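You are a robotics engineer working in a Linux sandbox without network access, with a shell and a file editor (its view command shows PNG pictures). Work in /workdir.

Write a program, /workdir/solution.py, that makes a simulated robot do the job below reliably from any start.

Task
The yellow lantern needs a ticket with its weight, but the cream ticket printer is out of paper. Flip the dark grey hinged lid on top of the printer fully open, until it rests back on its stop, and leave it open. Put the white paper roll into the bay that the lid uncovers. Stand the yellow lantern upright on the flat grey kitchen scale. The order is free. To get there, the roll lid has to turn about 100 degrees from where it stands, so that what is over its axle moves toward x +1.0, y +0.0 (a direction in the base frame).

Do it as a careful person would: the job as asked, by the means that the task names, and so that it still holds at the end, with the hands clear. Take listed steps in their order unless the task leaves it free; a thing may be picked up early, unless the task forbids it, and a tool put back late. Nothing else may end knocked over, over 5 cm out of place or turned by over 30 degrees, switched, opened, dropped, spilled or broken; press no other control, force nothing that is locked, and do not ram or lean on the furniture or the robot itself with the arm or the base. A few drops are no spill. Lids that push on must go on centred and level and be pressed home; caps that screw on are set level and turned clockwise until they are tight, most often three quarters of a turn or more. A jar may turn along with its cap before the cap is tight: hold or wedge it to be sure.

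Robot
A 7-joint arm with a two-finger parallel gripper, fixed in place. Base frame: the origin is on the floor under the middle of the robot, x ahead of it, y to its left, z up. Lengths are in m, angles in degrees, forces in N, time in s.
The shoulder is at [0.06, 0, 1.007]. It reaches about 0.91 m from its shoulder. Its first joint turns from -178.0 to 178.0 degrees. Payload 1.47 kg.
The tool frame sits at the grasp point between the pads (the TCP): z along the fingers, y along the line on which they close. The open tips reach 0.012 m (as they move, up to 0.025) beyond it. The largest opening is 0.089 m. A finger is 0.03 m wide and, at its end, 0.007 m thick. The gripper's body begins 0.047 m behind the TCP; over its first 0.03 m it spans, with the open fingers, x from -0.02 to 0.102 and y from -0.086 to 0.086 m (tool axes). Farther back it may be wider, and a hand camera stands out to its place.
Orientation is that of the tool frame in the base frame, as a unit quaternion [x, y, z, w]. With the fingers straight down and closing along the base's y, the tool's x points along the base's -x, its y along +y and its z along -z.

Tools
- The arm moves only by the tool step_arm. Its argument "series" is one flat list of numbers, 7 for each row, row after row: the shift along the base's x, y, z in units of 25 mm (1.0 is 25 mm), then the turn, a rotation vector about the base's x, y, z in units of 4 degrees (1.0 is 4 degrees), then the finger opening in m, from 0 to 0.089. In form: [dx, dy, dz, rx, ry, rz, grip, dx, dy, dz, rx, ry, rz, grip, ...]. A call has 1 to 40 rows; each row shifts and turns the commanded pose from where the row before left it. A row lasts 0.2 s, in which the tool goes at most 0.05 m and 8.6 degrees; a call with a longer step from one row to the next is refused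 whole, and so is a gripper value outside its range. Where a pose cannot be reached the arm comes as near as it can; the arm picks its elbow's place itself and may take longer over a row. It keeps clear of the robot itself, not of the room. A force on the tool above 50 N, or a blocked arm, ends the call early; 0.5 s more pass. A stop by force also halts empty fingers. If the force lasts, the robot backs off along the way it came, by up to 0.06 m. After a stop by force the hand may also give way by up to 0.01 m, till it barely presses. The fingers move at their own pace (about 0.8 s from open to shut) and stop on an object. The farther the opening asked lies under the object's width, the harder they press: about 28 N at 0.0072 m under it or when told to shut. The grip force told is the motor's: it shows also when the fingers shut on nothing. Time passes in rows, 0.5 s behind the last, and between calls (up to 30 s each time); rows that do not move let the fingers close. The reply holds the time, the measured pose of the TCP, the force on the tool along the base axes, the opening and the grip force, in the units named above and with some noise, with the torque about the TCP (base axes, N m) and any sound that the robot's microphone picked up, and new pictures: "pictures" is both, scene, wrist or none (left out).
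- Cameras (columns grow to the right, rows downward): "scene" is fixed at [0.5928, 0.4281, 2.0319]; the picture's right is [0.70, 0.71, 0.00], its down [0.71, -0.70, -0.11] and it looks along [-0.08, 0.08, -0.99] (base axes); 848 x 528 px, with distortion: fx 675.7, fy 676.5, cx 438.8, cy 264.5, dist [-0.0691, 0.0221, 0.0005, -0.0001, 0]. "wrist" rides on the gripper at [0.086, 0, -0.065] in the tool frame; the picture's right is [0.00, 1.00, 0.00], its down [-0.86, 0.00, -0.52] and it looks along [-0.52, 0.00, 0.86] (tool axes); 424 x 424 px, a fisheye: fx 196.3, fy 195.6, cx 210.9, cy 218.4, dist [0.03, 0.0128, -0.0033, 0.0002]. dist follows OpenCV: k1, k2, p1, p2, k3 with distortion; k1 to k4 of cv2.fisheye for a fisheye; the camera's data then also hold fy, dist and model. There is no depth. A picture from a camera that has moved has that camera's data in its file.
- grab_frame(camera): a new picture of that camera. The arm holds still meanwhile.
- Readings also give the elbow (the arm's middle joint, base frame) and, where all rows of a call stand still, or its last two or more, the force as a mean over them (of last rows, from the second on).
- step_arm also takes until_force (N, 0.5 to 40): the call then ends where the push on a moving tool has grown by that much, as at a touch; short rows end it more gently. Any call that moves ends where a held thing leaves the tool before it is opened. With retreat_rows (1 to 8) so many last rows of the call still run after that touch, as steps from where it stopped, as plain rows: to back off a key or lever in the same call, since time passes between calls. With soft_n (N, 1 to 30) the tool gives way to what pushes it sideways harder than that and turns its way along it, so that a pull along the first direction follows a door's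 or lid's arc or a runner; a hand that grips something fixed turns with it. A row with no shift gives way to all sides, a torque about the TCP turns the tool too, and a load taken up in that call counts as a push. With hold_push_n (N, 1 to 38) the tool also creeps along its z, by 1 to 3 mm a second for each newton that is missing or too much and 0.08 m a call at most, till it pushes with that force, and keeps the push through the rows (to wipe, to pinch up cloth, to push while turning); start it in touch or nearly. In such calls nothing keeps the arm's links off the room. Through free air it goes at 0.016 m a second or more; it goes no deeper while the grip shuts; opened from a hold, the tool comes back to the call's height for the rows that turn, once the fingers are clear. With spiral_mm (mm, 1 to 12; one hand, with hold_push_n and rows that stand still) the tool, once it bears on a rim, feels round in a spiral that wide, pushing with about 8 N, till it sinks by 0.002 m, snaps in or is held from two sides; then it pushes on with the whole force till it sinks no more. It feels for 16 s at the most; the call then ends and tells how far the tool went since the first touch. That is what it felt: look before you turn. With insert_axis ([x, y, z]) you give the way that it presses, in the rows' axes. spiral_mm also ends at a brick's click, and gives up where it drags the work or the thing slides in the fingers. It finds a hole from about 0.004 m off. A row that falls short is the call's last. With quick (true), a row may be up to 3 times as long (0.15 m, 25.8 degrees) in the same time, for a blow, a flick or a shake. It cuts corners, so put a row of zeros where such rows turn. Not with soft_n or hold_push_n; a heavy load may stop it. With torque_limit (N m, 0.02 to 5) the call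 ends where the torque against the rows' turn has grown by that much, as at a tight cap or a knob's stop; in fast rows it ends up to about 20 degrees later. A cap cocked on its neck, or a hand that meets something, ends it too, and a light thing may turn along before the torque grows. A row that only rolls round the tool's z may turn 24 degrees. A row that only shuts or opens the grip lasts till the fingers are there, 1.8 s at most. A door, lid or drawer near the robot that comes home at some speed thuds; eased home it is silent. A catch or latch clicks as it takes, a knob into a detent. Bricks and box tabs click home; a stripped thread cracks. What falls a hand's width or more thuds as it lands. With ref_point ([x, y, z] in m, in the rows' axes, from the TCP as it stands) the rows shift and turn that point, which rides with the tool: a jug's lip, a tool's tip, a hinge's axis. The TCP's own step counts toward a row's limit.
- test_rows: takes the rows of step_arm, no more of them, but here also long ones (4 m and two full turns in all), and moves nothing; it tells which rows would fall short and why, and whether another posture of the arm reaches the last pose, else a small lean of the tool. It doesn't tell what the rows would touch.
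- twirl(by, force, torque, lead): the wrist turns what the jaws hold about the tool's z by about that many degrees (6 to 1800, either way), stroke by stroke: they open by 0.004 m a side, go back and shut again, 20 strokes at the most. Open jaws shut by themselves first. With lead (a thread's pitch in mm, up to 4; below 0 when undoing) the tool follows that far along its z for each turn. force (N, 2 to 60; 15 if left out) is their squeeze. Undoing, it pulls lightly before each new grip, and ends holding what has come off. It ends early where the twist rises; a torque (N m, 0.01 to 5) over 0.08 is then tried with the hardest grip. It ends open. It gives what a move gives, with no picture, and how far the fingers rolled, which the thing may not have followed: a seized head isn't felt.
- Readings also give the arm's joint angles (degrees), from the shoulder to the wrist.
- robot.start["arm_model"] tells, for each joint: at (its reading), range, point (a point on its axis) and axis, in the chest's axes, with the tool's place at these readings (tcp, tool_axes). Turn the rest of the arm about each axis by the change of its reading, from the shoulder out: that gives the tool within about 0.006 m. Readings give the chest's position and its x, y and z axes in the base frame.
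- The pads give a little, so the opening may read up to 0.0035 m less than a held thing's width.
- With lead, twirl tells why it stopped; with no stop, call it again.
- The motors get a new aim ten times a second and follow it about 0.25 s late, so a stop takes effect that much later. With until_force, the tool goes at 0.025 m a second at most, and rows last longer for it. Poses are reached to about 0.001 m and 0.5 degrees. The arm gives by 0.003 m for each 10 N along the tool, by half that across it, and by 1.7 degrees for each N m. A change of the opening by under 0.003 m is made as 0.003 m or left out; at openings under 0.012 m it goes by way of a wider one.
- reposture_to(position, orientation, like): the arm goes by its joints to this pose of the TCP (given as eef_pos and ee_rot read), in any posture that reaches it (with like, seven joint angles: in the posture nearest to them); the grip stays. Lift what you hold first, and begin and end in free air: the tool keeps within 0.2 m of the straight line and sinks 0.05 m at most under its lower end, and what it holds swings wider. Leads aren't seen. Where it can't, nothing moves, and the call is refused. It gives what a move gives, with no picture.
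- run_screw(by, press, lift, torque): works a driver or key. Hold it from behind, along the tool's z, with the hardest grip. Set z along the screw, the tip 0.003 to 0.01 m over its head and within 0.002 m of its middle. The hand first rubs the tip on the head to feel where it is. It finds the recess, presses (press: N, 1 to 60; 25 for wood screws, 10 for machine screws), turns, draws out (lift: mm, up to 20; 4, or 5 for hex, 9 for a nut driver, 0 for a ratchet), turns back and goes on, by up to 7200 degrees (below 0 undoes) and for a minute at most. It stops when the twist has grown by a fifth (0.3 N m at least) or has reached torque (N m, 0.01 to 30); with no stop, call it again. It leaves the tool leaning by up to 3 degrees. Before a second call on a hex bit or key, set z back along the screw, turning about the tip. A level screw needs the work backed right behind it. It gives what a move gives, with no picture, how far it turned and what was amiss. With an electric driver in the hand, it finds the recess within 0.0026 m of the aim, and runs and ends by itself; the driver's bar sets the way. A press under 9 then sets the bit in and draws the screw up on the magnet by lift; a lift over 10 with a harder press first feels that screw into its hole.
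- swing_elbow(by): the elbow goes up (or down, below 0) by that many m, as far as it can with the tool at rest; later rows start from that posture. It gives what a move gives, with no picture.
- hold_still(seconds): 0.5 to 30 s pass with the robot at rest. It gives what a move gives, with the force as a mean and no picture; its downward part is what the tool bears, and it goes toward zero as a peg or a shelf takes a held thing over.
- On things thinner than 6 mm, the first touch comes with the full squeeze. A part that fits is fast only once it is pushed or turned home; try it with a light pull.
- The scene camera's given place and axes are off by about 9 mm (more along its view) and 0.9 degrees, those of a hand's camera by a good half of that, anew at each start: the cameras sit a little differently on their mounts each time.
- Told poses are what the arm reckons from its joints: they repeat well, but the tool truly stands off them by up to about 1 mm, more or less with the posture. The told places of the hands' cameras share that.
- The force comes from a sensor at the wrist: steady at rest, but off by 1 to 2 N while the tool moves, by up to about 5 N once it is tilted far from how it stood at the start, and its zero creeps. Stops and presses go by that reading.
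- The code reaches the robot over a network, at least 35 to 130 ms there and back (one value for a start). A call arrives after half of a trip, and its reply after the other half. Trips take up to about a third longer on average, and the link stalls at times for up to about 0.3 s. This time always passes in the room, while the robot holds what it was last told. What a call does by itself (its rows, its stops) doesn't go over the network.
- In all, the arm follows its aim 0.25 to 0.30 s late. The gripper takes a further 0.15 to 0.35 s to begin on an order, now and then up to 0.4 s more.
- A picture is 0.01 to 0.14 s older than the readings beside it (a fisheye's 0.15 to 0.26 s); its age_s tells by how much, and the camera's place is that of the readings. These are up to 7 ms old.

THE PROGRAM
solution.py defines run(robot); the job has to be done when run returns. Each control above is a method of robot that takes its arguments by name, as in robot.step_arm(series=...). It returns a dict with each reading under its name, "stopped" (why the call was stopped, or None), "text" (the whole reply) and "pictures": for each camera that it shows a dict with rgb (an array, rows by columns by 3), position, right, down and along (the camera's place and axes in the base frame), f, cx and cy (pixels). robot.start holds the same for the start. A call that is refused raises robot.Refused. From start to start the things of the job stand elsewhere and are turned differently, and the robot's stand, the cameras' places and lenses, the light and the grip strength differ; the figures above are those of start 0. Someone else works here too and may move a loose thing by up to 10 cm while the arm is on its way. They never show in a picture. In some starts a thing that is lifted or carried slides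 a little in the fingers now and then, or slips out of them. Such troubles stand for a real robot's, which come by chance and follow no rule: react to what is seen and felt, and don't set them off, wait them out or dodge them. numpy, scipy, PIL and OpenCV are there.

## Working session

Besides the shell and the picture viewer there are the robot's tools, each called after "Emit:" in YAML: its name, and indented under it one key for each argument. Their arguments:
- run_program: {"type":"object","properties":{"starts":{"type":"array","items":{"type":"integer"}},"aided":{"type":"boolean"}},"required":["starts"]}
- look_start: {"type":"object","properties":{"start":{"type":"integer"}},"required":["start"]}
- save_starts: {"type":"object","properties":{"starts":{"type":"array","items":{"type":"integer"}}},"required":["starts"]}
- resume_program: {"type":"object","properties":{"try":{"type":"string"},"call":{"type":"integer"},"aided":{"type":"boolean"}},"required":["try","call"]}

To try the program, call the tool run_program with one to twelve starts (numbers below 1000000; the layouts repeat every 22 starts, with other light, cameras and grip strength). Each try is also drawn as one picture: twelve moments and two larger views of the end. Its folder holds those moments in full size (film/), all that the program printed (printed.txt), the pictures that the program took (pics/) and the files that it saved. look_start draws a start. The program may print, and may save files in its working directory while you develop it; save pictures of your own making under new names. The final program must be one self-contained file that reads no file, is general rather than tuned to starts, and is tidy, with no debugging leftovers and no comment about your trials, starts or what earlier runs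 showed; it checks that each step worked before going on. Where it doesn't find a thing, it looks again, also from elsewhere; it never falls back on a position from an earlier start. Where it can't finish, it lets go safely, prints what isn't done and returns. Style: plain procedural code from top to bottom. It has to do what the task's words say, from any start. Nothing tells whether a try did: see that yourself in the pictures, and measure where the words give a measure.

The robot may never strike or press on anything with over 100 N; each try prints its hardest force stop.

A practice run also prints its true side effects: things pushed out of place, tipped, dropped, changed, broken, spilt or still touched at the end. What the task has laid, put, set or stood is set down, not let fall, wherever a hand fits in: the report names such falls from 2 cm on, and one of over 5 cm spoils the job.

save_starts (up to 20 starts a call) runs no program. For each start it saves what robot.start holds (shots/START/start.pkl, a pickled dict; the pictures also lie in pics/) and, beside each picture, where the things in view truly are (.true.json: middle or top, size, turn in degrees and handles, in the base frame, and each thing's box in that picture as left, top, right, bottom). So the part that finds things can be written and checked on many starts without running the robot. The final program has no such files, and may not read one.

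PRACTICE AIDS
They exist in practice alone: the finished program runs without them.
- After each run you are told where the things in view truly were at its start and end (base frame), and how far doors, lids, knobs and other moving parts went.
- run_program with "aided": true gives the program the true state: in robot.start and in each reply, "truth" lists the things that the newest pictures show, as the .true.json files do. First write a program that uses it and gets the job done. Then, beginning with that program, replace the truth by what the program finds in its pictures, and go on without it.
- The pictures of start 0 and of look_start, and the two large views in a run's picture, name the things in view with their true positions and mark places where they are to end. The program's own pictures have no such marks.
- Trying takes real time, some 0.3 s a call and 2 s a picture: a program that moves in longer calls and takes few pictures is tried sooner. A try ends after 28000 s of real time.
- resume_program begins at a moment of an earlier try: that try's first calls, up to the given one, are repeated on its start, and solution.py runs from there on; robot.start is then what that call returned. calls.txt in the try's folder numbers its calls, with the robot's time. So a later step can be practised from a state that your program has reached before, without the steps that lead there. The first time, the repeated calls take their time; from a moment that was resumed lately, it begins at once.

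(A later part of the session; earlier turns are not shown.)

View /workdir/dev/sheet0.png

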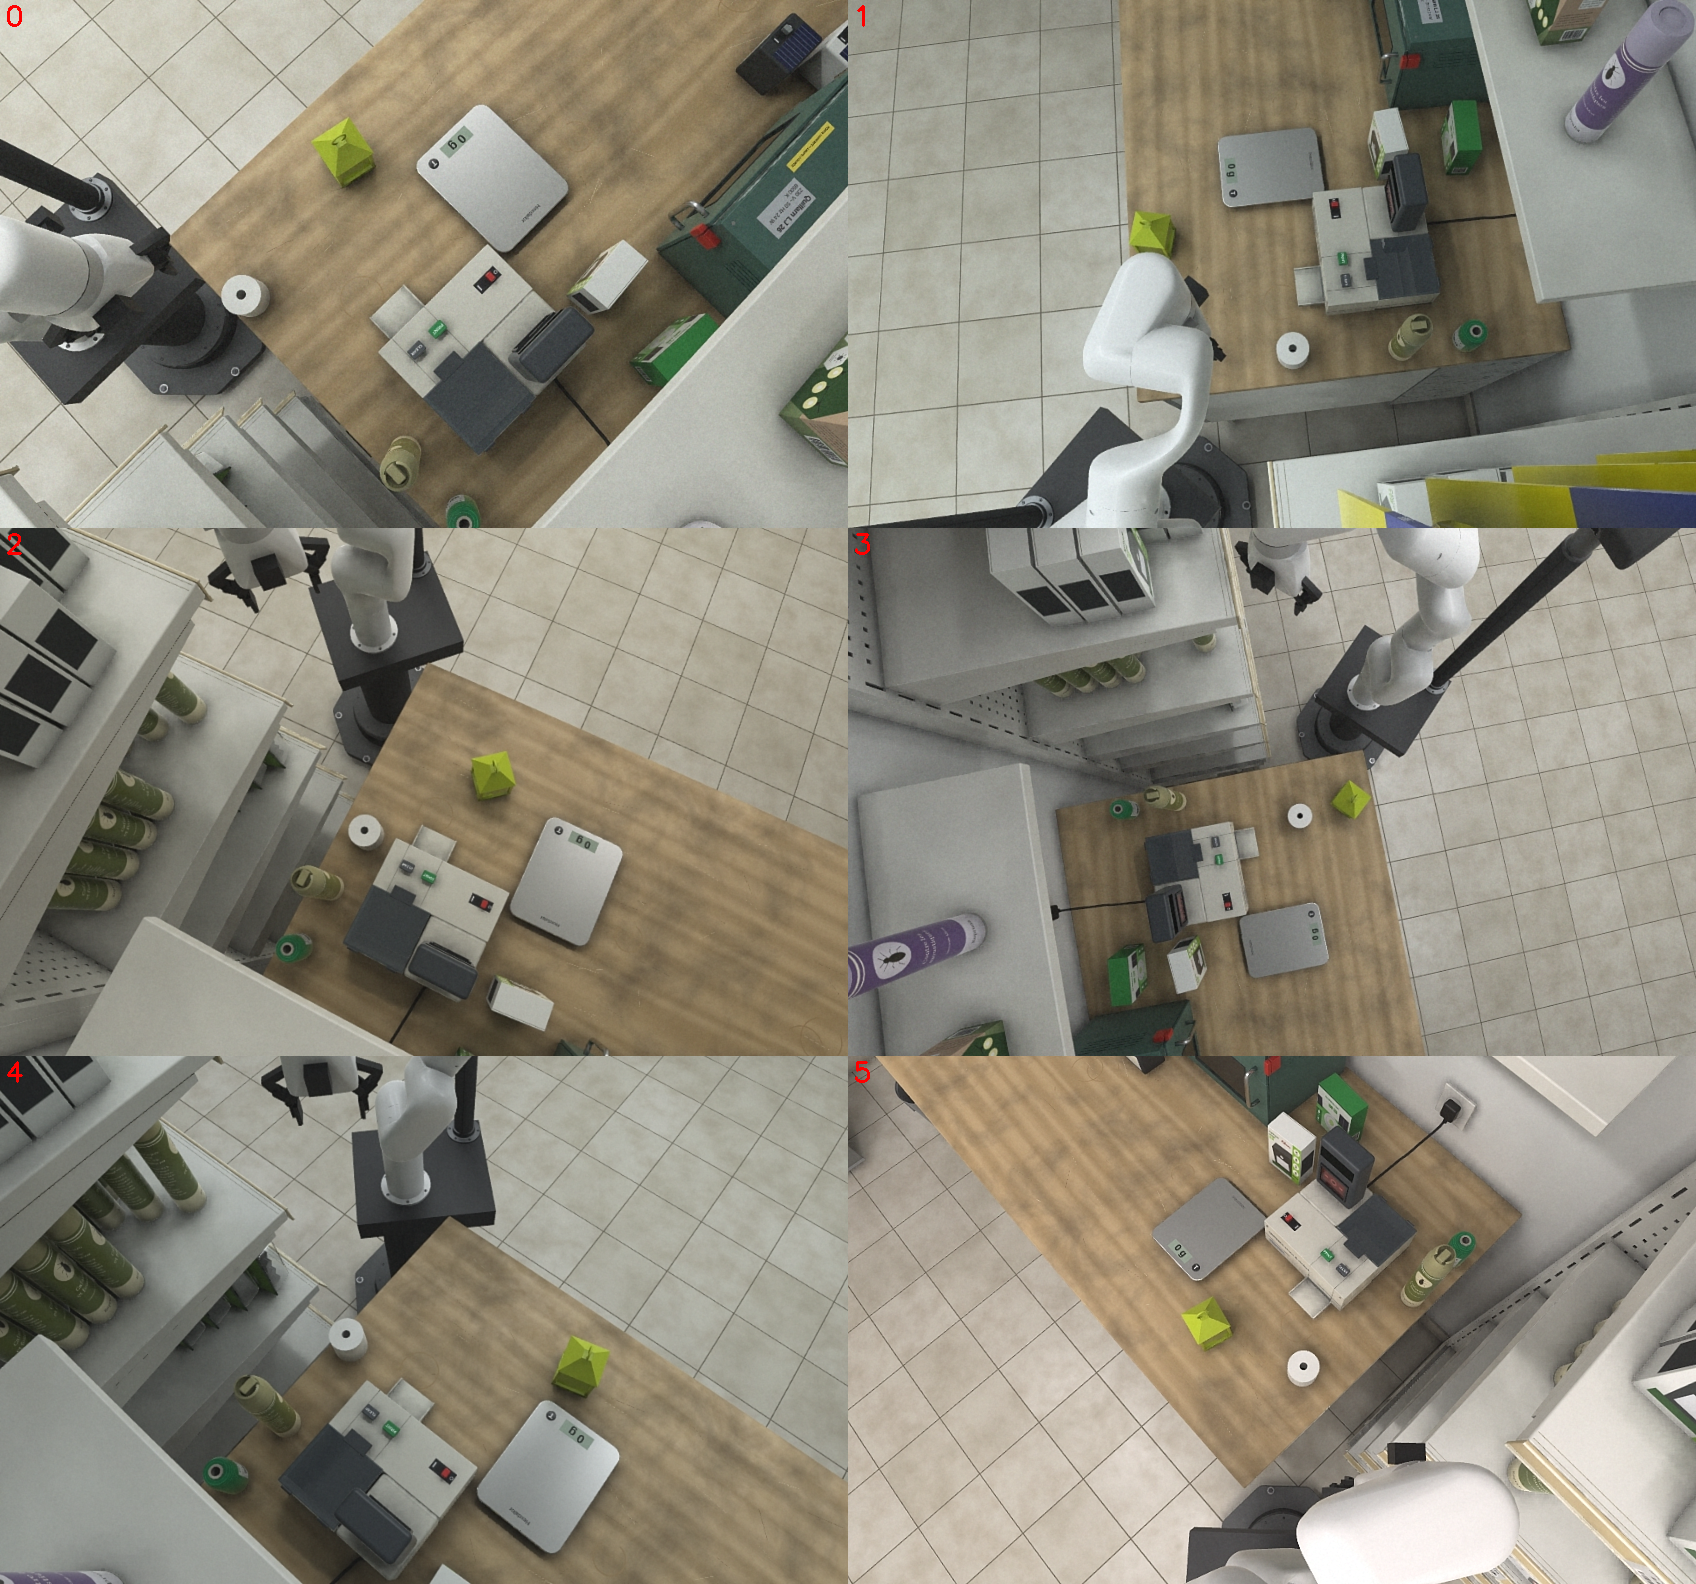

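View /workdir/dev/sheet6.png

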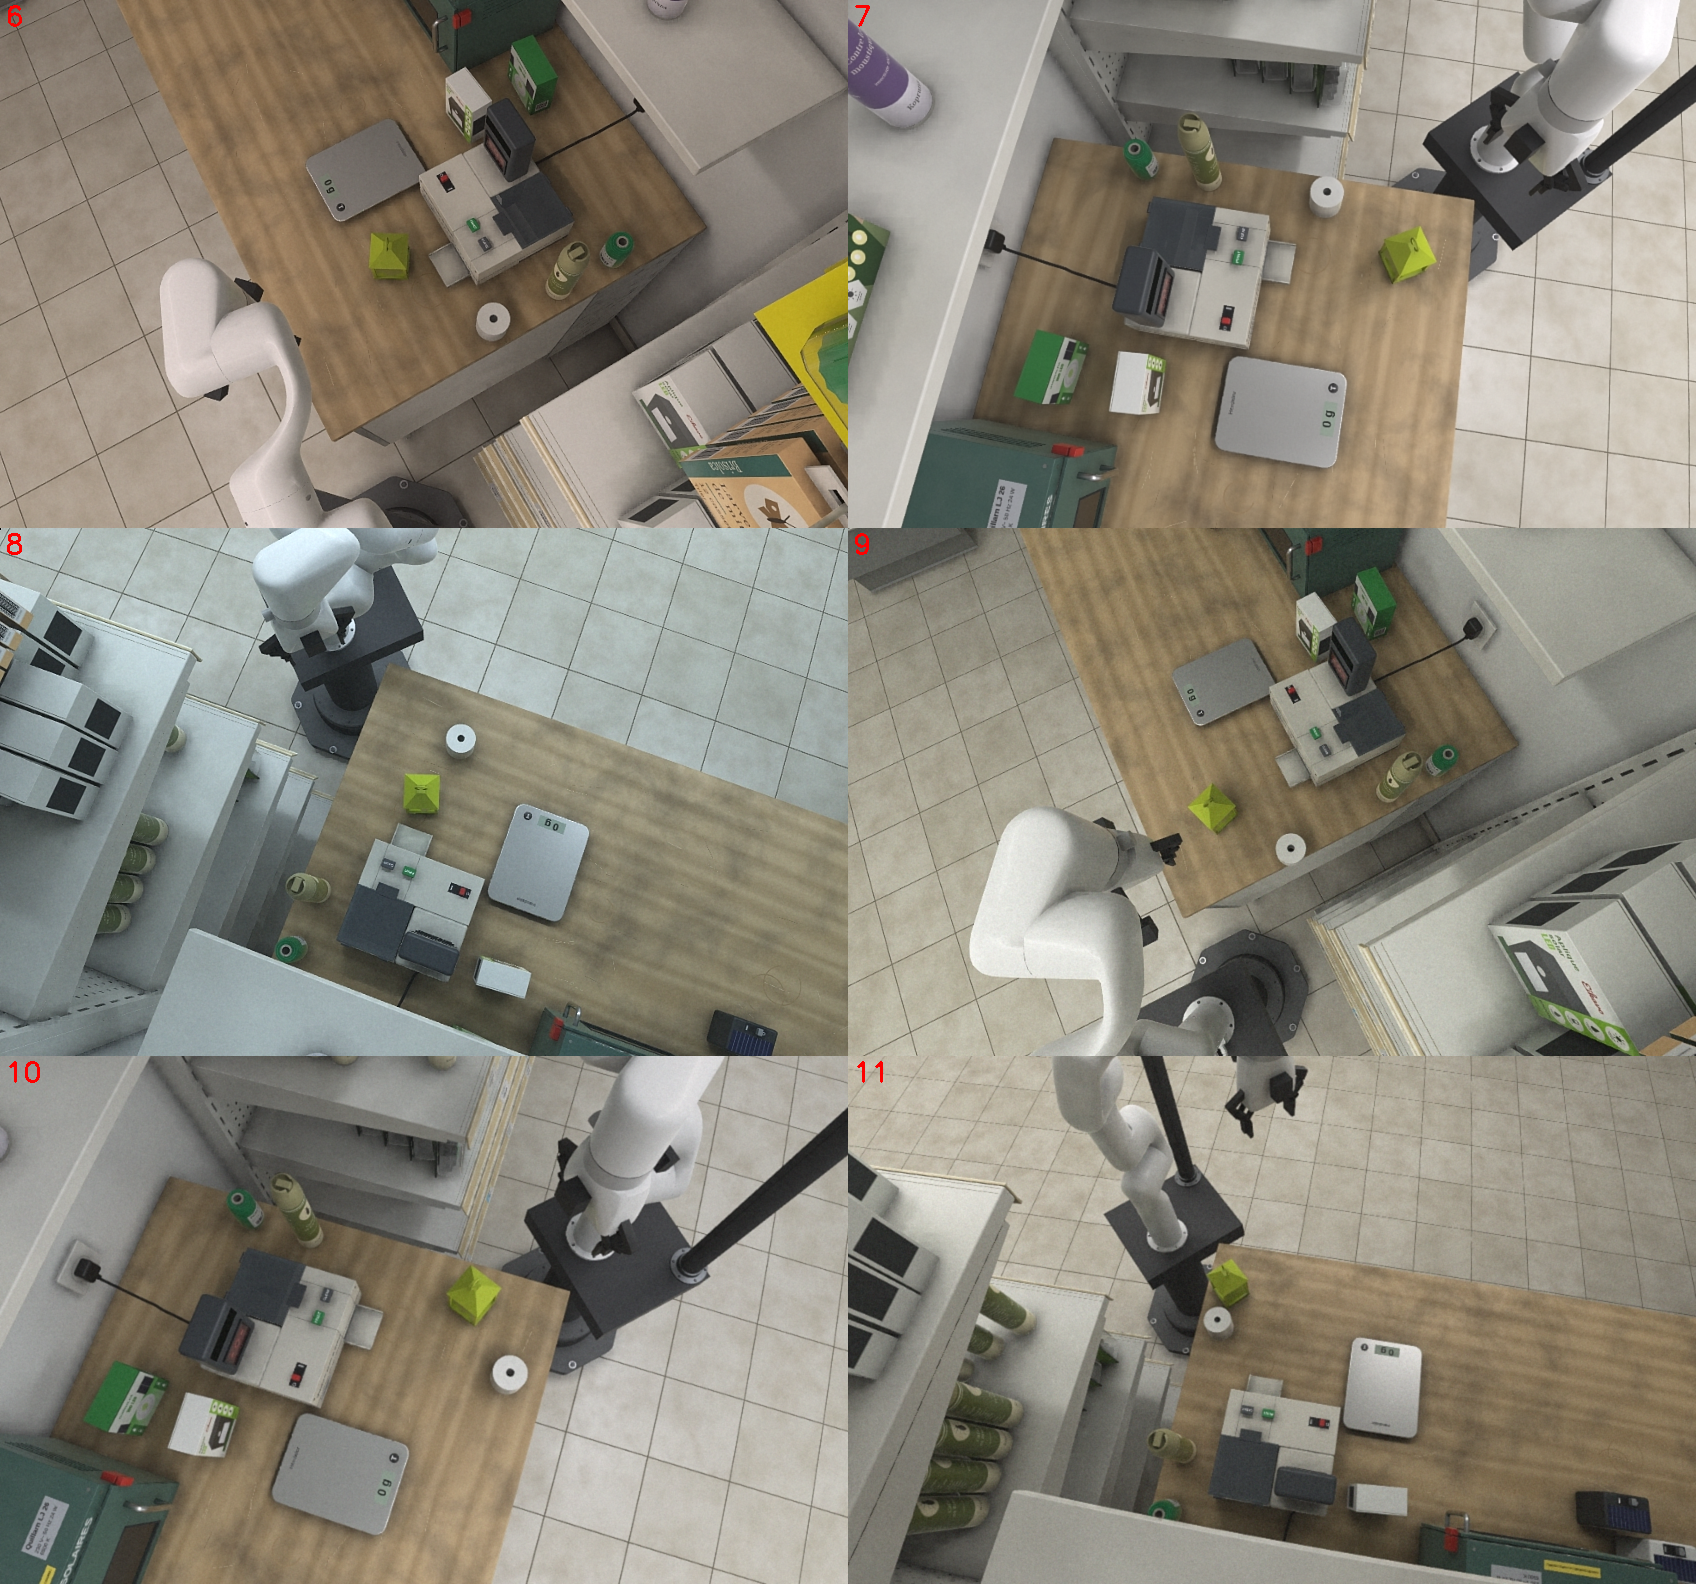

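```bash
cd /workdir && cat > dev/common.py <<'E'
import json,pickle,numpy as np,cv2
def load(s): return pickle.load(open(f'/workdir/shots/{s}/start.pkl','rb'))
def truth(s):
    t=json.load(open(f'/workdir/shots/{s}/pics/000_scene.true.json'))['things']
    w=json.load(open(f'/workdir/shots/{s}/pics/000_wrist.true.json'))['things']
    return t+w
def get(t,name):
    for x in t:
        if x['name']==name: return x
def pframe(t):
    """printer frame: origin hinge, X backward (front->hinge), Y along axis"""
    l=get(t,'roll lid'); a=np.array(l['axis'],float); ang=np.arctan2(a[1],a[0])-np.pi/2
    return np.array(l['pivot'][:2]),ang
def toP(p,o,ang):
    c,s=np.cos(ang),np.sin(ang); d=np.array(p[:2])-o
    return np.array([c*d[0]+s*d[1],-s*d[0]+c*d[1]])
E
cd dev; python3 - <<'E'
from common import *
np.set_printoptions(precision=3,suppress=True)
for s in range(22):
    t=truth(s); o,a=pframe(t); d=load(s)
    r=get(t,'ticket paper roll'); l=get(t,'yellow tealight lantern'); k=get(t,'kitchen scale pan'); lid=get(t,'roll lid')
    print(s,'ang %.0f'%np.degrees(a),'base',toP([0,0],o,a),'sh',toP([0.06,0],o,a),'shz',d['chest position'][2],'roll',toP(r['centre'],o,a),r['tilt'],'lan',toP(l['centre'],o,a),'%.0f'%((l['yaw']-np.degrees(a))%180),'sc',toP(k['top'],o,a),'h',toP(lid['handles'][0],o,a),'eef',toP(d['eef_pos'],o,a),'d hinge %.3f scale %.3f'%(np.linalg.norm(o-[.06,0]),np.linalg.norm(np.array(k['top'][:2])-[.06,0])))
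names={}
for s in range(40):
    t=truth(s); o,a=pframe(t)
    for x in t:
        if x['name'] in('ticket paper roll','yellow tealight lantern'): continue
        p=x.get('centre',x.get('top'))
        key=(x['name'],tuple(np.round(toP(p,o,a)/0.02).astype(int)),p[2])
        names.setdefault(key,(toP(p,o,a),p[2],x.get('size'),None if 'yaw' not in x else x['yaw']-np.degrees(a)))
for k,v in sorted(names.items()): print(k[0],v)
E
```

```text
0 ang 0 base [-0.749 -0.439] sh [-0.689 -0.439] shz 1.0069 roll [-0.441 -0.152] 0 lan [-0.496  0.128] 79 sc [-0.281  0.281] h [-0.134  0.004] eef [-0.451 -0.199] d hinge 0.817 scale 0.828
1 ang -45 base [-0.699 -0.44 ] sh [-0.656 -0.397] shz 1.0067 roll [-0.298 -0.129] 0 lan [-0.557  0.141] 166 sc [-0.281  0.281] h [-0.134  0.003] eef [-0.461 -0.135] d hinge 0.767 scale 0.775
2 ang -45 base [-0.748 -0.44 ] sh [-0.706 -0.397] shz 1.0071 roll [-0.209 -0.127] 0 lan [-0.421  0.055] 39 sc [-0.28  0.28] h [-0.134  0.004] eef [-0.447 -0.332] d hinge 0.810 scale 0.800
3 ang -45 base [-0.748 -0.44 ] sh [-0.706 -0.397] shz 1.0069 roll [-0.403 -0.04 ] 0 lan [-0.543 -0.055] 41 sc [-0.28  0.28] h [-0.134  0.004] eef [-0.428 -0.449] d hinge 0.810 scale 0.800
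4 ang -45 base [-0.748 -0.44 ] sh [-0.706 -0.397] shz 1.0069 roll [-0.265 -0.155] 0 lan [-0.482  0.216] 14 sc [-0.28  0.28] h [-0.134  0.004] eef [-0.46  -0.299] d hinge 0.810 scale 0.800
5 ang -45 base [-0.748 -0.44 ] sh [-0.706 -0.397] shz 1.007 roll [-0.371 -0.099] 0 lan [-0.451  0.1  ] 168 sc [-0.28  0.28] h [-0.134  0.004] eef [-0.453 -0.315] d hinge 0.810 scale 0.800
6 ang -45 base [-0.699 -0.489] sh [-0.656 -0.447] shz 1.0069 roll [-0.236 -0.144] 0 lan [-0.348  0.069] 59 sc [-0.281  0.281] h [-0.134  0.004] eef [-0.608 -0.035] d hinge 0.794 scale 0.819
7 ang -45 base [-0.748 -0.44 ] sh [-0.706 -0.397] shz 1.0069 roll [-0.318 -0.133] 0 lan [-0.483 -0.036] 120 sc [-0.28  0.28] h [-0.134  0.004] eef [-0.574 -0.113] d hinge 0.810 scale 0.800
8 ang -45 base [-0.748 -0.44 ] sh [-0.706 -0.397] shz 1.0071 roll [-0.487  0.032] 0 lan [-0.345 -0.004] 108 sc [-0.28  0.28] h [-0.134  0.004] eef [-0.487 -0.254] d hinge 0.810 scale 0.800
9 ang -90 base [-0.699 -0.489] sh [-0.699 -0.429] shz 1.0068 roll [-0.341 -0.165] 0 lan [-0.452 -0.011] 19 sc [-0.281  0.281] h [-0.134  0.004] eef [-0.571 -0.126] d hinge 0.820 scale 0.824
10 ang -45 base [-0.699 -0.44 ] sh [-0.656 -0.397] shz 1.0071 roll [-0.543  0.017] 0 lan [-0.436 -0.107] 68 sc [-0.281  0.281] h [-0.134  0.003] eef [-0.561 -0.151] d hinge 0.767 scale 0.775
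11 ang -45 base [-0.748 -0.44 ] sh [-0.706 -0.397] shz 1.007 roll [-0.38 -0.13] 0 lan [-0.482 -0.126] 46 sc [-0.28  0.28] h [-0.134  0.004] eef [-0.688 -0.053] d hinge 0.810 scale 0.800
12 ang -45 base [-0.748 -0.44 ] sh [-0.706 -0.397] shz 1.0069 roll [-0.279 -0.125] 0 lan [-0.529  0.231] 178 sc [-0.28  0.28] h [-0.134  0.004] eef [-0.504 -0.178] d hinge 0.810 scale 0.800
13 ang -45 base [-0.699 -0.44 ] sh [-0.656 -0.397] shz 1.007 roll [-0.467  0.074] 0 lan [-0.484 -0.058] 40 sc [-0.281  0.281] h [-0.134  0.003] eef [-0.533 -0.116] d hinge 0.767 scale 0.775
14 ang -90 base [-0.699 -0.489] sh [-0.699 -0.429] shz 1.0068 roll [-0.568 -0.134] 0 lan [-0.422  0.041] 13 sc [-0.281  0.281] h [-0.134  0.004] eef [-0.373 -0.271] d hinge 0.820 scale 0.824
15 ang -45 base [-0.748 -0.44 ] sh [-0.706 -0.397] shz 1.007 roll [-0.371 -0.161] 0 lan [-0.365 -0.013] 21 sc [-0.28  0.28] h [-0.134  0.004] eef [-0.428 -0.456] d hinge 0.810 scale 0.800
16 ang -90 base [-0.699 -0.489] sh [-0.699 -0.429] shz 1.0069 roll [-0.395  0.04 ] 0 lan [-0.547  0.171] 179 sc [-0.281  0.281] h [-0.134  0.004] eef [-0.463 -0.272] d hinge 0.820 scale 0.824
17 ang -45 base [-0.748 -0.44 ] sh [-0.706 -0.397] shz 1.007 roll [-0.582 -0.131] 0 lan [-0.41   0.071] 100 sc [-0.28  0.28] h [-0.134  0.004] eef [-0.388 -0.286] d hinge 0.810 scale 0.800
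18 ang -45 base [-0.748 -0.44 ] sh [-0.706 -0.397] shz 1.0068 roll [-0.458 -0.045] 0 lan [-0.571  0.059] 118 sc [-0.28  0.28] h [-0.134  0.004] eef [-0.502 -0.135] d hinge 0.810 scale 0.800
19 ang -45 base [-0.648 -0.439] sh [-0.606 -0.397] shz 1.0071 roll [-0.384 -0.132] 0 lan [-0.561  0.21 ] 25 sc [-0.281  0.281] h [-0.134  0.004] eef [-0.367 -0.166] d hinge 0.724 scale 0.751
20 ang -45 base [-0.748 -0.44 ] sh [-0.706 -0.397] shz 1.0069 roll [-0.338 -0.154] 0 lan [-0.451 -0.093] 35 sc [-0.28  0.28] h [-0.134  0.004] eef [-0.429 -0.406] d hinge 0.810 scale 0.800
21 ang -45 base [-0.748 -0.44 ] sh [-0.706 -0.397] shz 1.0071 roll [-0.564 -0.139] 0 lan [-0.362 -0.081] 92 sc [-0.28  0.28] h [-0.134  0.004] eef [-0.711 -0.081] d hinge 0.810 scale 0.800
bulk hose coupler pack (array([-0.281, -0.491]), 0.915, [0.19, 0.06, 0.2], np.float64(-80.0))
bulk hose coupler pack (array([-0.212, -0.516]), 0.915, [0.19, 0.06, 0.2], np.float64(-80.0))
clear key (array([-0.18 , -0.014]), 0.992, None, None)
kitchen scale pan (array([-0.281,  0.281]), 0.918, [0.146, 0.14], np.float64(-90.0))
kitchen scale tare button (array([-0.384,  0.226]), 0.919, None, None)
olive cockroach spray can (array([-0.256, -0.487]), 1.215, [0.053, 0.053, 0.235], np.float64(-108.0))
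olive cockroach spray can (array([-0.246, -0.738]), 1.215, [0.053, 0.053, 0.235], np.float64(-126.0))
olive cockroach spray can (array([-0.217, -0.694]), 1.215, [0.053, 0.053, 0.235], np.float64(-56.0))
olive cockroach spray can (array([-0.196, -0.534]), 1.215, [0.053, 0.053, 0.235], np.float64(-88.0))
olive cockroach spray can (array([-0.182, -0.73 ]), 1.215, [0.053, 0.053, 0.235], np.float64(-55.0))
olive cockroach spray can (array([-0.165, -0.678]), 1.215, [0.053, 0.053, 0.235], np.float64(-73.0))
olive cockroach spray can (array([-0.166, -0.624]), 1.215, [0.053, 0.053, 0.235], np.float64(-103.0))
olive cockroach spray can (array([-0.141, -0.576]), 1.215, [0.053, 0.053, 0.235], np.float64(-103.0))
olive cockroach spray can (array([-0.077, -0.559]), 1.215, [0.053, 0.053, 0.235], np.float64(-92.0))
olive cockroach spray can (array([-0.077, -0.503]), 1.215, [0.053, 0.053, 0.235], np.float64(-79.0))
olive cockroach spray can (array([-0.078, -0.445]), 1.215, [0.053, 0.053, 0.235], np.float64(-106.0))
olive cockroach spray can (array([-0.079, -0.144]), 1.017, [0.053, 0.053, 0.235], np.float64(-90.0))
olive cockroach spray can (array([-0.019, -0.503]), 1.215, [0.053, 0.053, 0.235], np.float64(-119.0))
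olive cockroach spray can (array([-0.019, -0.445]), 1.215, [0.053, 0.053, 0.235], np.float64(223.0))
price ticket printer (array([-0.137,  0.061]), 1.017, [0.24, 0.275, 0.235], np.float64(-90.0))
print key (array([-0.18 ,  0.031]), 0.992, None, None)
printer power switch (array([-0.18 ,  0.146]), 0.991, None, None)
roll lid (array([-0.068,  0.002]), 0.99, None, None)
solar garland box (array([-0.309, -0.685]), 1.507, [0.175, 0.062, 0.105], np.float64(-90.0))
solar wall light box (array([-0.293, -0.534]), 1.523, [0.097, 0.05, 0.135], np.float64(-90.0))
solar wall light box (array([-0.239, -0.533]), 1.523, [0.097, 0.05, 0.135], np.float64(-91.0))
solar wall light box (array([-0.203, -0.428]), 1.523, [0.097, 0.05, 0.135], np.float64(-90.0))
solar wall light box (array([-0.185, -0.536]), 1.523, [0.097, 0.05, 0.135], np.float64(-89.0))
solar wall light box (array([-0.149, -0.425]), 1.523, [0.097, 0.05, 0.135], np.float64(-89.0))
solar wall light box (array([-0.095, -0.429]), 1.523, [0.097, 0.05, 0.135], np.float64(-91.0))
```

View /workdir/dev/sheet12.png

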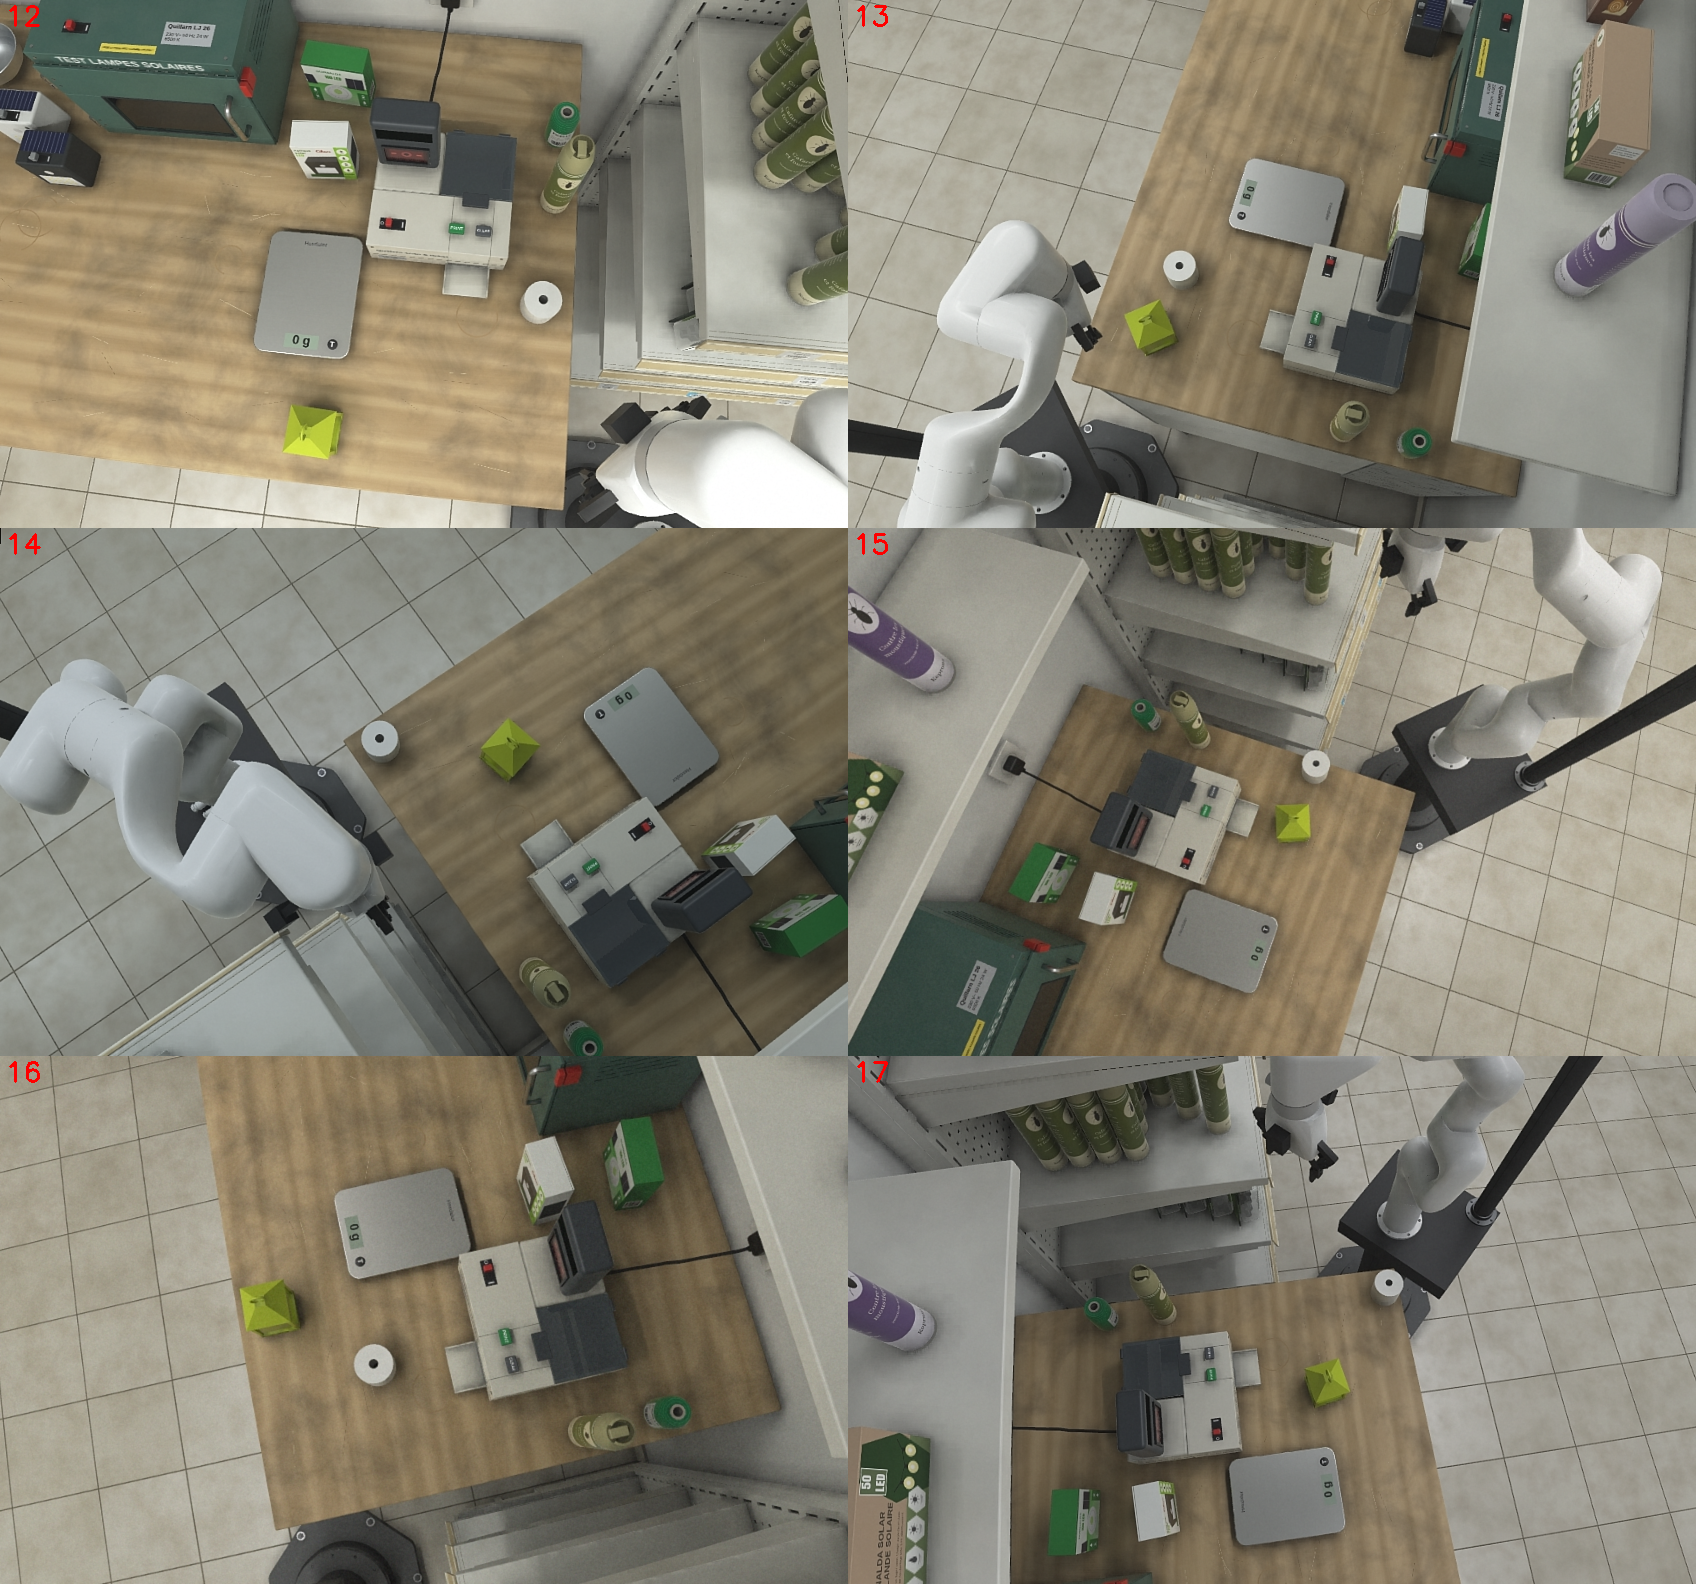

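```bash
cd /workdir/dev && cat >> common.py <<'E'
def project(cam,P):
    P=np.atleast_2d(np.array(P,float))-cam['position']
    x=P@np.array(cam['right']);y=P@np.array(cam['down']);z=P@np.array(cam['along'])
    k=cam['dist']
    if cam['model']=='fisheye':
        r=np.hypot(x,y);t=np.arctan2(r,z);d=t*(1+k[0]*t**2+k[1]*t**4+k[2]*t**6+k[3]*t**8)/np.maximum(r,1e-9)
        return np.c_[cam['cx']+cam['f']*x*d,cam['cy']+cam['fy']*y*d]
    x=x/z;y=y/z;r2=x*x+y*y;g=1+k[0]*r2+k[1]*r2**2+k[4]*r2**3
    return np.c_[cam['cx']+cam['f']*(x*g+2*k[2]*x*y+k[3]*(r2+2*x*x)),cam['cy']+cam['fy']*(y*g+k[2]*(r2+2*y*y)+2*k[3]*x*y)]
def crop(cam,P,h,sc):
    u,v=project(cam,P)[0]
    M=np.array([[sc,0,sc*(h-u)],[0,sc,sc*(h-v)]])
    return cv2.warpAffine(cam['rgb'][:,:,::-1],M,(int(2*h*sc),int(2*h*sc)),flags=cv2.INTER_CUBIC)
E
python3 - <<'E'
from common import *
ims=[];im2=[]
for s in (12,5,1,7,16,0):
    c=load(s)['pictures']['scene'];t=truth(s)
    x=crop(c,np.array(get(t,'roll lid')['centre']),70,3.5)
    ims.append((255*(x/255.)**0.6).astype(np.uint8))
cv2.imwrite('a.png',np.vstack([np.hstack(ims[:3]),np.hstack(ims[3:])]))
for s in (0,5,1,7,16,11,4,12):
    c=load(s)['pictures']['scene'];t=truth(s)
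    im2.append(crop(c,np.array(get(t,'yellow tealight lantern')['centre']),45,4))
cv2.imwrite('b.png',np.vstack([np.hstack(im2[:4]),np.hstack(im2[4:])]))
E
```

```text
(no output)
```

View /workdir/dev/a.png

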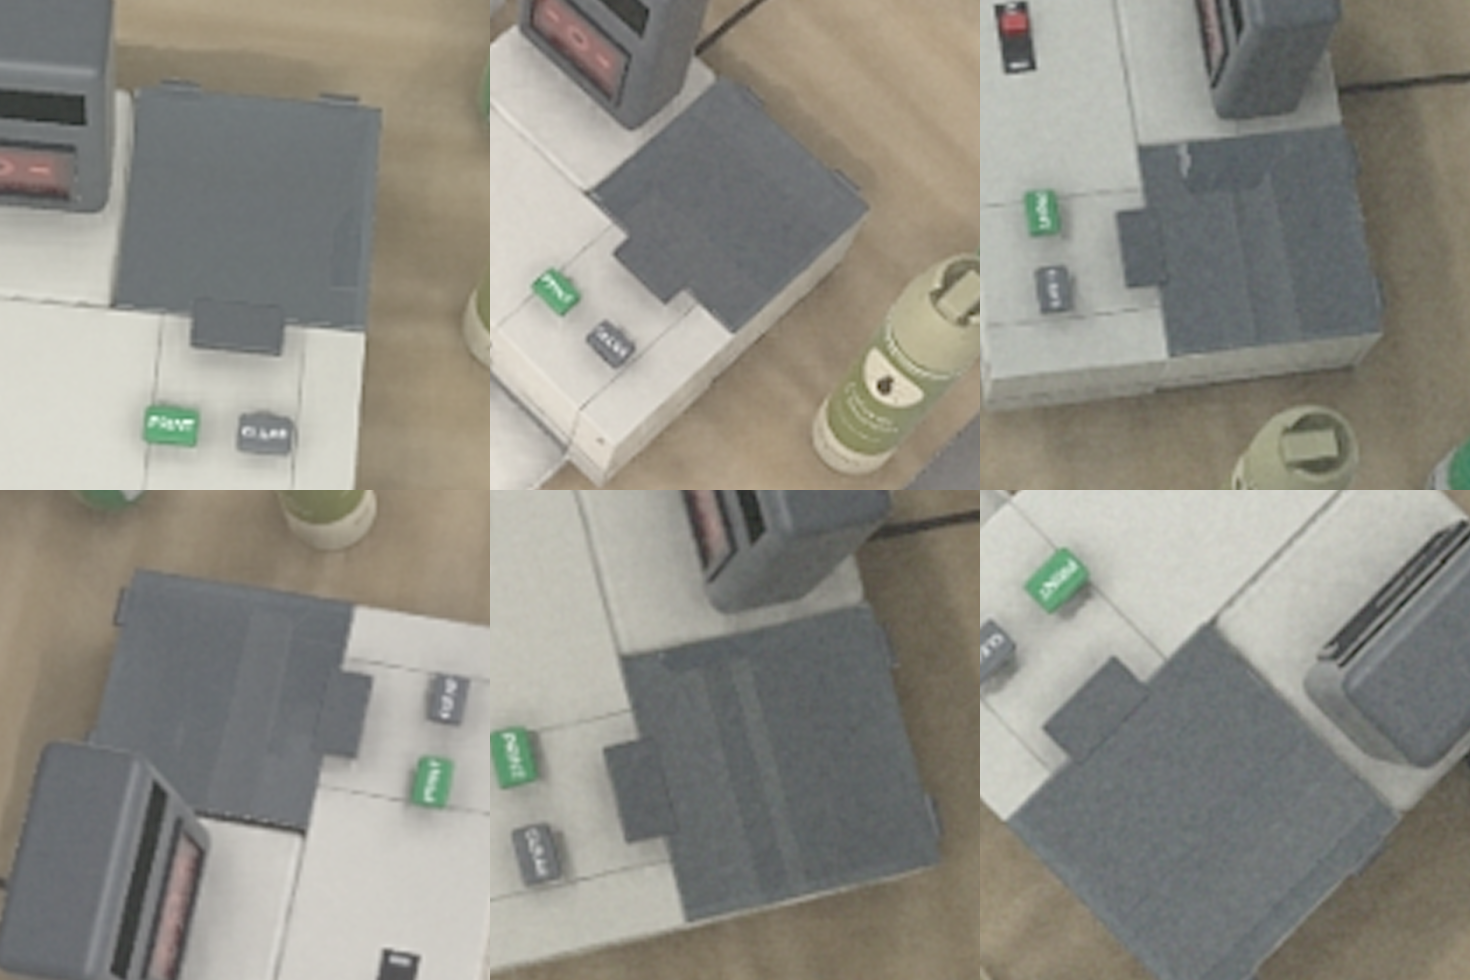

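View /workdir/dev/b.png

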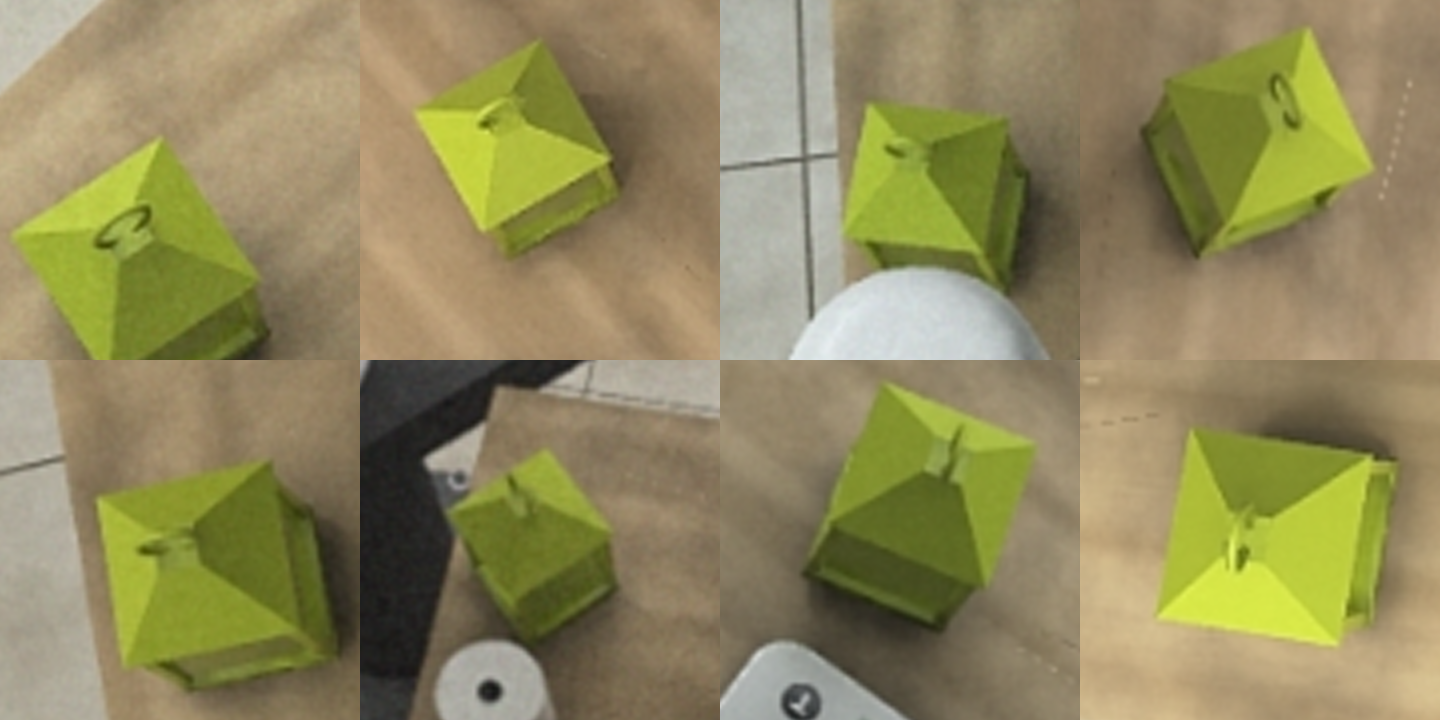

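```bash
cd /workdir/dev && cat > kin.py <<'E'
import numpy as np
from scipy.spatial.transform import Rotation as Rot
from scipy.optimize import least_squares
def fk(model,q,chest=(0,0,1.007)):
    R=np.eye(3);t=np.zeros(3);pts=[]
    for a,p,ax,qq in zip(model['at'],model['point'],model['axis'],q):
        p=np.array(p);ax=np.array(ax)/np.linalg.norm(ax)
        pts.append(R@p+t+chest)
        r=Rot.from_rotvec(ax*np.radians(qq-a)).as_matrix()
        t=R@(p-r@p)+t;R=R@r
    return R@np.array(model['tcp'])+t+chest,R@np.array(model['tool_axes']).T,np.array(pts)
def tool(az,tilt,roll=0):
    return Rot.from_euler('ZYZ',[az,-tilt,0],degrees=True).as_matrix()@np.diag([1,-1,-1.])@Rot.from_euler('z',roll,degrees=True).as_matrix()
def ik(model,p,R,like):
    lo,hi=np.array(model['range']).T
    def f(q):
        a,b,_=fk(model,q)
        return np.r_[(a-p)*1000,Rot.from_matrix(b@R.T).as_rotvec()*300,0.02*(q-like)]
    r=least_squares(f,np.clip(like,lo+1,hi-1),bounds=(lo,hi))
    return r.x,np.linalg.norm(r.fun[:3]),np.linalg.norm(r.fun[3:6])/300*57.3
E
python3 - <<'E'
from common import *
from kin import *
np.set_printoptions(precision=3,suppress=True,linewidth=200)
m=load(0)['arm_model']
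print(tool(0,30))
print(fk(m,np.zeros(7)))
for r,z in ((0.76,0.96),(0.82,0.98),(0.70,1.0),(0.83,1.13),(0.3,0.93),(0.45,0.95),(0.65,0.97)):
  for tilt in (0,20,30,45,60,75,90):
    q,e,er=ik(m,np.array([0.06+r,0,z]),tool(0,tilt),np.array([0,30,0,90,0,30,0.]))
    print(r,z,tilt,q.round(0),round(e,1),round(er,1),fk(m,q)[2][[3,5]][:,[0,2]].ravel())
E
```

```text
[[ 0.866  0.     0.5  ]
 [ 0.    -1.     0.   ]
 [ 0.5    0.    -0.866]]
(array([-0.041, -0.   ,  1.889]), array([[-1.,  0., -0.],
       [-0., -1., -0.],
       [-0., -0.,  1.]]), array([[ 0.06 ,  0.   ,  1.007],
       [ 0.06 ,  0.   ,  1.007],
       [ 0.06 ,  0.   ,  1.3  ],
       [ 0.112, -0.   ,  1.3  ],
       [ 0.035, -0.   ,  1.642],
       [ 0.035, -0.   ,  1.642],
       [-0.041, -0.   ,  1.739]]))
0.76 0.96 0 [-0. 64.  0. 23. -0. 87.  0.] 36.8 6.0 [0.346 1.09  0.683 1.187]
0.76 0.96 20 [ 0. 48. -0. 54. -0. 58.  0.] 0.0 0.0 [0.313 1.164 0.664 1.166]
0.76 0.96 30 [ 0. 39. -0. 74. -0. 37.  0.] 0.0 0.0 [0.286 1.201 0.631 1.136]
0.76 0.96 45 [ 0. 34. -0. 92. -0.  9.  0.] 0.0 0.0 [0.269 1.219 0.592 1.081]
0.76 0.96 60 [  0.  36.  -0. 100.   0. -16.  -0.] 0.0 0.0 [0.276 1.212 0.568 1.018]
0.76 0.96 75 [  0.  43.  -0. 101.   0. -39.  -0.] 0.0 0.0 [0.3   1.184 0.562 0.95 ]
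0.76 0.96 90 [  0.  54.  -0.  94.   0. -59.  -0.] 0.0 0.0 [0.328 1.136 0.573 0.884]
0.82 0.98 0 [ 0. 64. -0. 23.  0. 81. -0.] 74.0 11.9 [0.346 1.089 0.684 1.186]
0.82 0.98 20 [-0. 65.  0. 23. -0. 68.  0.] 24.3 3.6 [0.348 1.082 0.688 1.17 ]
0.82 0.98 30 [ 0. 63.  0. 29. -0. 58.  0.] 0.1 0.0 [0.345 1.092 0.691 1.156]
0.82 0.98 45 [ 0. 46. -0. 68. -0. 21.  0.] 0.0 0.0 [0.308 1.172 0.652 1.101]
0.82 0.98 60 [ 0. 45. -0. 81. -0. -6.  0.] 0.0 0.0 [0.305 1.175 0.628 1.038]
0.82 0.98 75 [  0.  51.  -0.  83.   0. -29.  -0.] 0.0 0.0 [0.321 1.151 0.622 0.97 ]
0.82 0.98 90 [  0.  61.  -0.  75.   0. -47.  -0.] 0.0 0.0 [0.342 1.101 0.633 0.904]
0.7 1.0 0 [-0. 59.  0. 23. -0. 96.  0.] 11.3 1.9 [0.338 1.114 0.665 1.24 ]
0.7 1.0 20 [ 0. 31. -0. 77. -0. 53.  0.] 0.0 0.0 [0.254 1.233 0.604 1.206]
0.7 1.0 30 [ 0. 24. -0. 91. -0. 35.  0.] 0.0 0.0 [0.228 1.253 0.571 1.176]
0.7 1.0 45 [  0.  20.  -0. 106.  -0.   8.   0.] 0.0 0.0 [0.211 1.264 0.532 1.121]
0.7 1.0 60 [  0.  22.  -0. 115.   0. -18.  -0.] 0.0 0.0 [0.22  1.258 0.508 1.058]
0.7 1.0 75 [  0.  30.  -0. 117.   0. -42.  -0.] 0.0 0.0 [0.251 1.236 0.502 0.99 ]
0.7 1.0 90 [  0.  41.  -0. 113.   0. -63.  -0.] 0.0 0.0 [0.29  1.195 0.513 0.924]
0.83 1.13 0 [-0. 54.  0. 23. -0. 85.  0.] 110.5 17.9 [0.327 1.138 0.642 1.293]
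0.83 1.13 20 [-0. 55.  0. 23. -0. 73.  0.] 61.0 9.3 [0.33  1.133 0.648 1.282]
0.83 1.13 30 [-0. 56.  0. 23. -0. 66.  0.] 36.6 5.3 [0.332 1.129 0.652 1.273]
0.83 1.13 45 [-0. 57.  0. 25. -0. 53.  0.] 0.4 0.0 [0.334 1.124 0.661 1.25 ]
0.83 1.13 60 [ 0. 40. -0. 65. -0. 15.  0.] 0.0 0.0 [0.287 1.199 0.638 1.188]
0.83 1.13 75 [  0.  40.  -0.  75.   0. -10.  -0.] 0.0 0.0 [0.289 1.197 0.632 1.12 ]
0.83 1.13 90 [  0.  47.  -0.  74.   0. -32.  -0.] 0.0 0.0 [0.311 1.167 0.643 1.054]
0.3 0.93 0 [  0. -32.   0. 152.   0.  60.   0.] 0.0 0.0 [-0.051  1.283  0.284  1.177]
0.3 0.93 20 [  0. -51.   0. 169.   0.  41.   0.] 0.0 0.0 [-0.133  1.234  0.204  1.136]
0.3 0.93 30 [  0. -60.   0. 178.   0.  32.   0.] 0.0 0.0 [-0.168  1.199  0.171  1.106]
0.3 0.93 45 [ 41. -98. -60. 181. -89.  66.  46.] 10.3 1.3 [-0.134  0.99   0.161  1.077]
0.3 0.93 60 [  -1.  -60.   38.  181.  139.    2. -102.] 0.1 0.0 [-0.174  1.188  0.154  1.067]
0.3 0.93 75 [ 114.  -44. -113.  181.    6.  -95.  -40.] 57.7 1.5 [0.194 1.202 0.164 0.937]
0.3 0.93 90 [ -85.  100.   35.  181.  -59.  -95. -102.] 21.0 2.7 [0.115 0.911 0.125 0.916]
0.45 0.95 0 [  0.  -3.   0. 123.  -0.  60.   0.] 0.0 0.0 [0.099 1.302 0.434 1.197]
0.45 0.95 20 [  0. -15.   0. 142.  -0.  32.   0.] 0.0 0.0 [0.036 1.304 0.354 1.156]
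0.45 0.95 30 [  0. -18.   0. 151.  -0.  17.   0.] 0.0 0.0 [0.017 1.302 0.321 1.126]
0.45 0.95 45 [ -0. -18.   0. 162.   0.  -9.   0.] 0.0 0.0 [0.017 1.302 0.282 1.071]
0.45 0.95 60 [  0.  -8.   0. 169.   0. -40.  -0.] 0.0 0.0 [0.071 1.304 0.258 1.008]
0.45 0.95 75 [  0.  12.   0. 168.   0. -75.   0.] 0.0 0.0 [0.173 1.283 0.252 0.94 ]
0.45 0.95 90 [ 67.  73. -68. 162.  14. -95.  67.] 0.1 0.0 [0.218 1.072 0.263 0.921]
0.65 0.97 0 [ 0. 38.  0. 62. -0. 79.  0.] 0.0 0.0 [0.283 1.204 0.634 1.217]
0.65 0.97 20 [ 0. 21. -0. 96. -0. 43.  0.] 0.0 0.0 [0.214 1.262 0.554 1.176]
0.65 0.97 30 [  0.  17.  -0. 108.  -0.  26.   0.] 0.0 0.0 [0.194 1.273 0.521 1.146]
0.65 0.97 45 [  0.  15.  -0. 120.  -0.   0.   0.] 0.0 0.0 [0.184 1.277 0.482 1.091]
0.65 0.97 60 [  0.  18.  -0. 128.   0. -26.  -0.] 0.0 0.0 [0.203 1.268 0.458 1.028]
0.65 0.97 75 [  0.  28.  -0. 128.   0. -51.  -0.] 0.0 0.0 [0.242 1.242 0.452 0.96 ]
0.65 0.97 90 [  0.  40.  -0. 123.   0. -73.  -0.] 0.0 0.0 [0.288 1.198 0.463 0.894]
```

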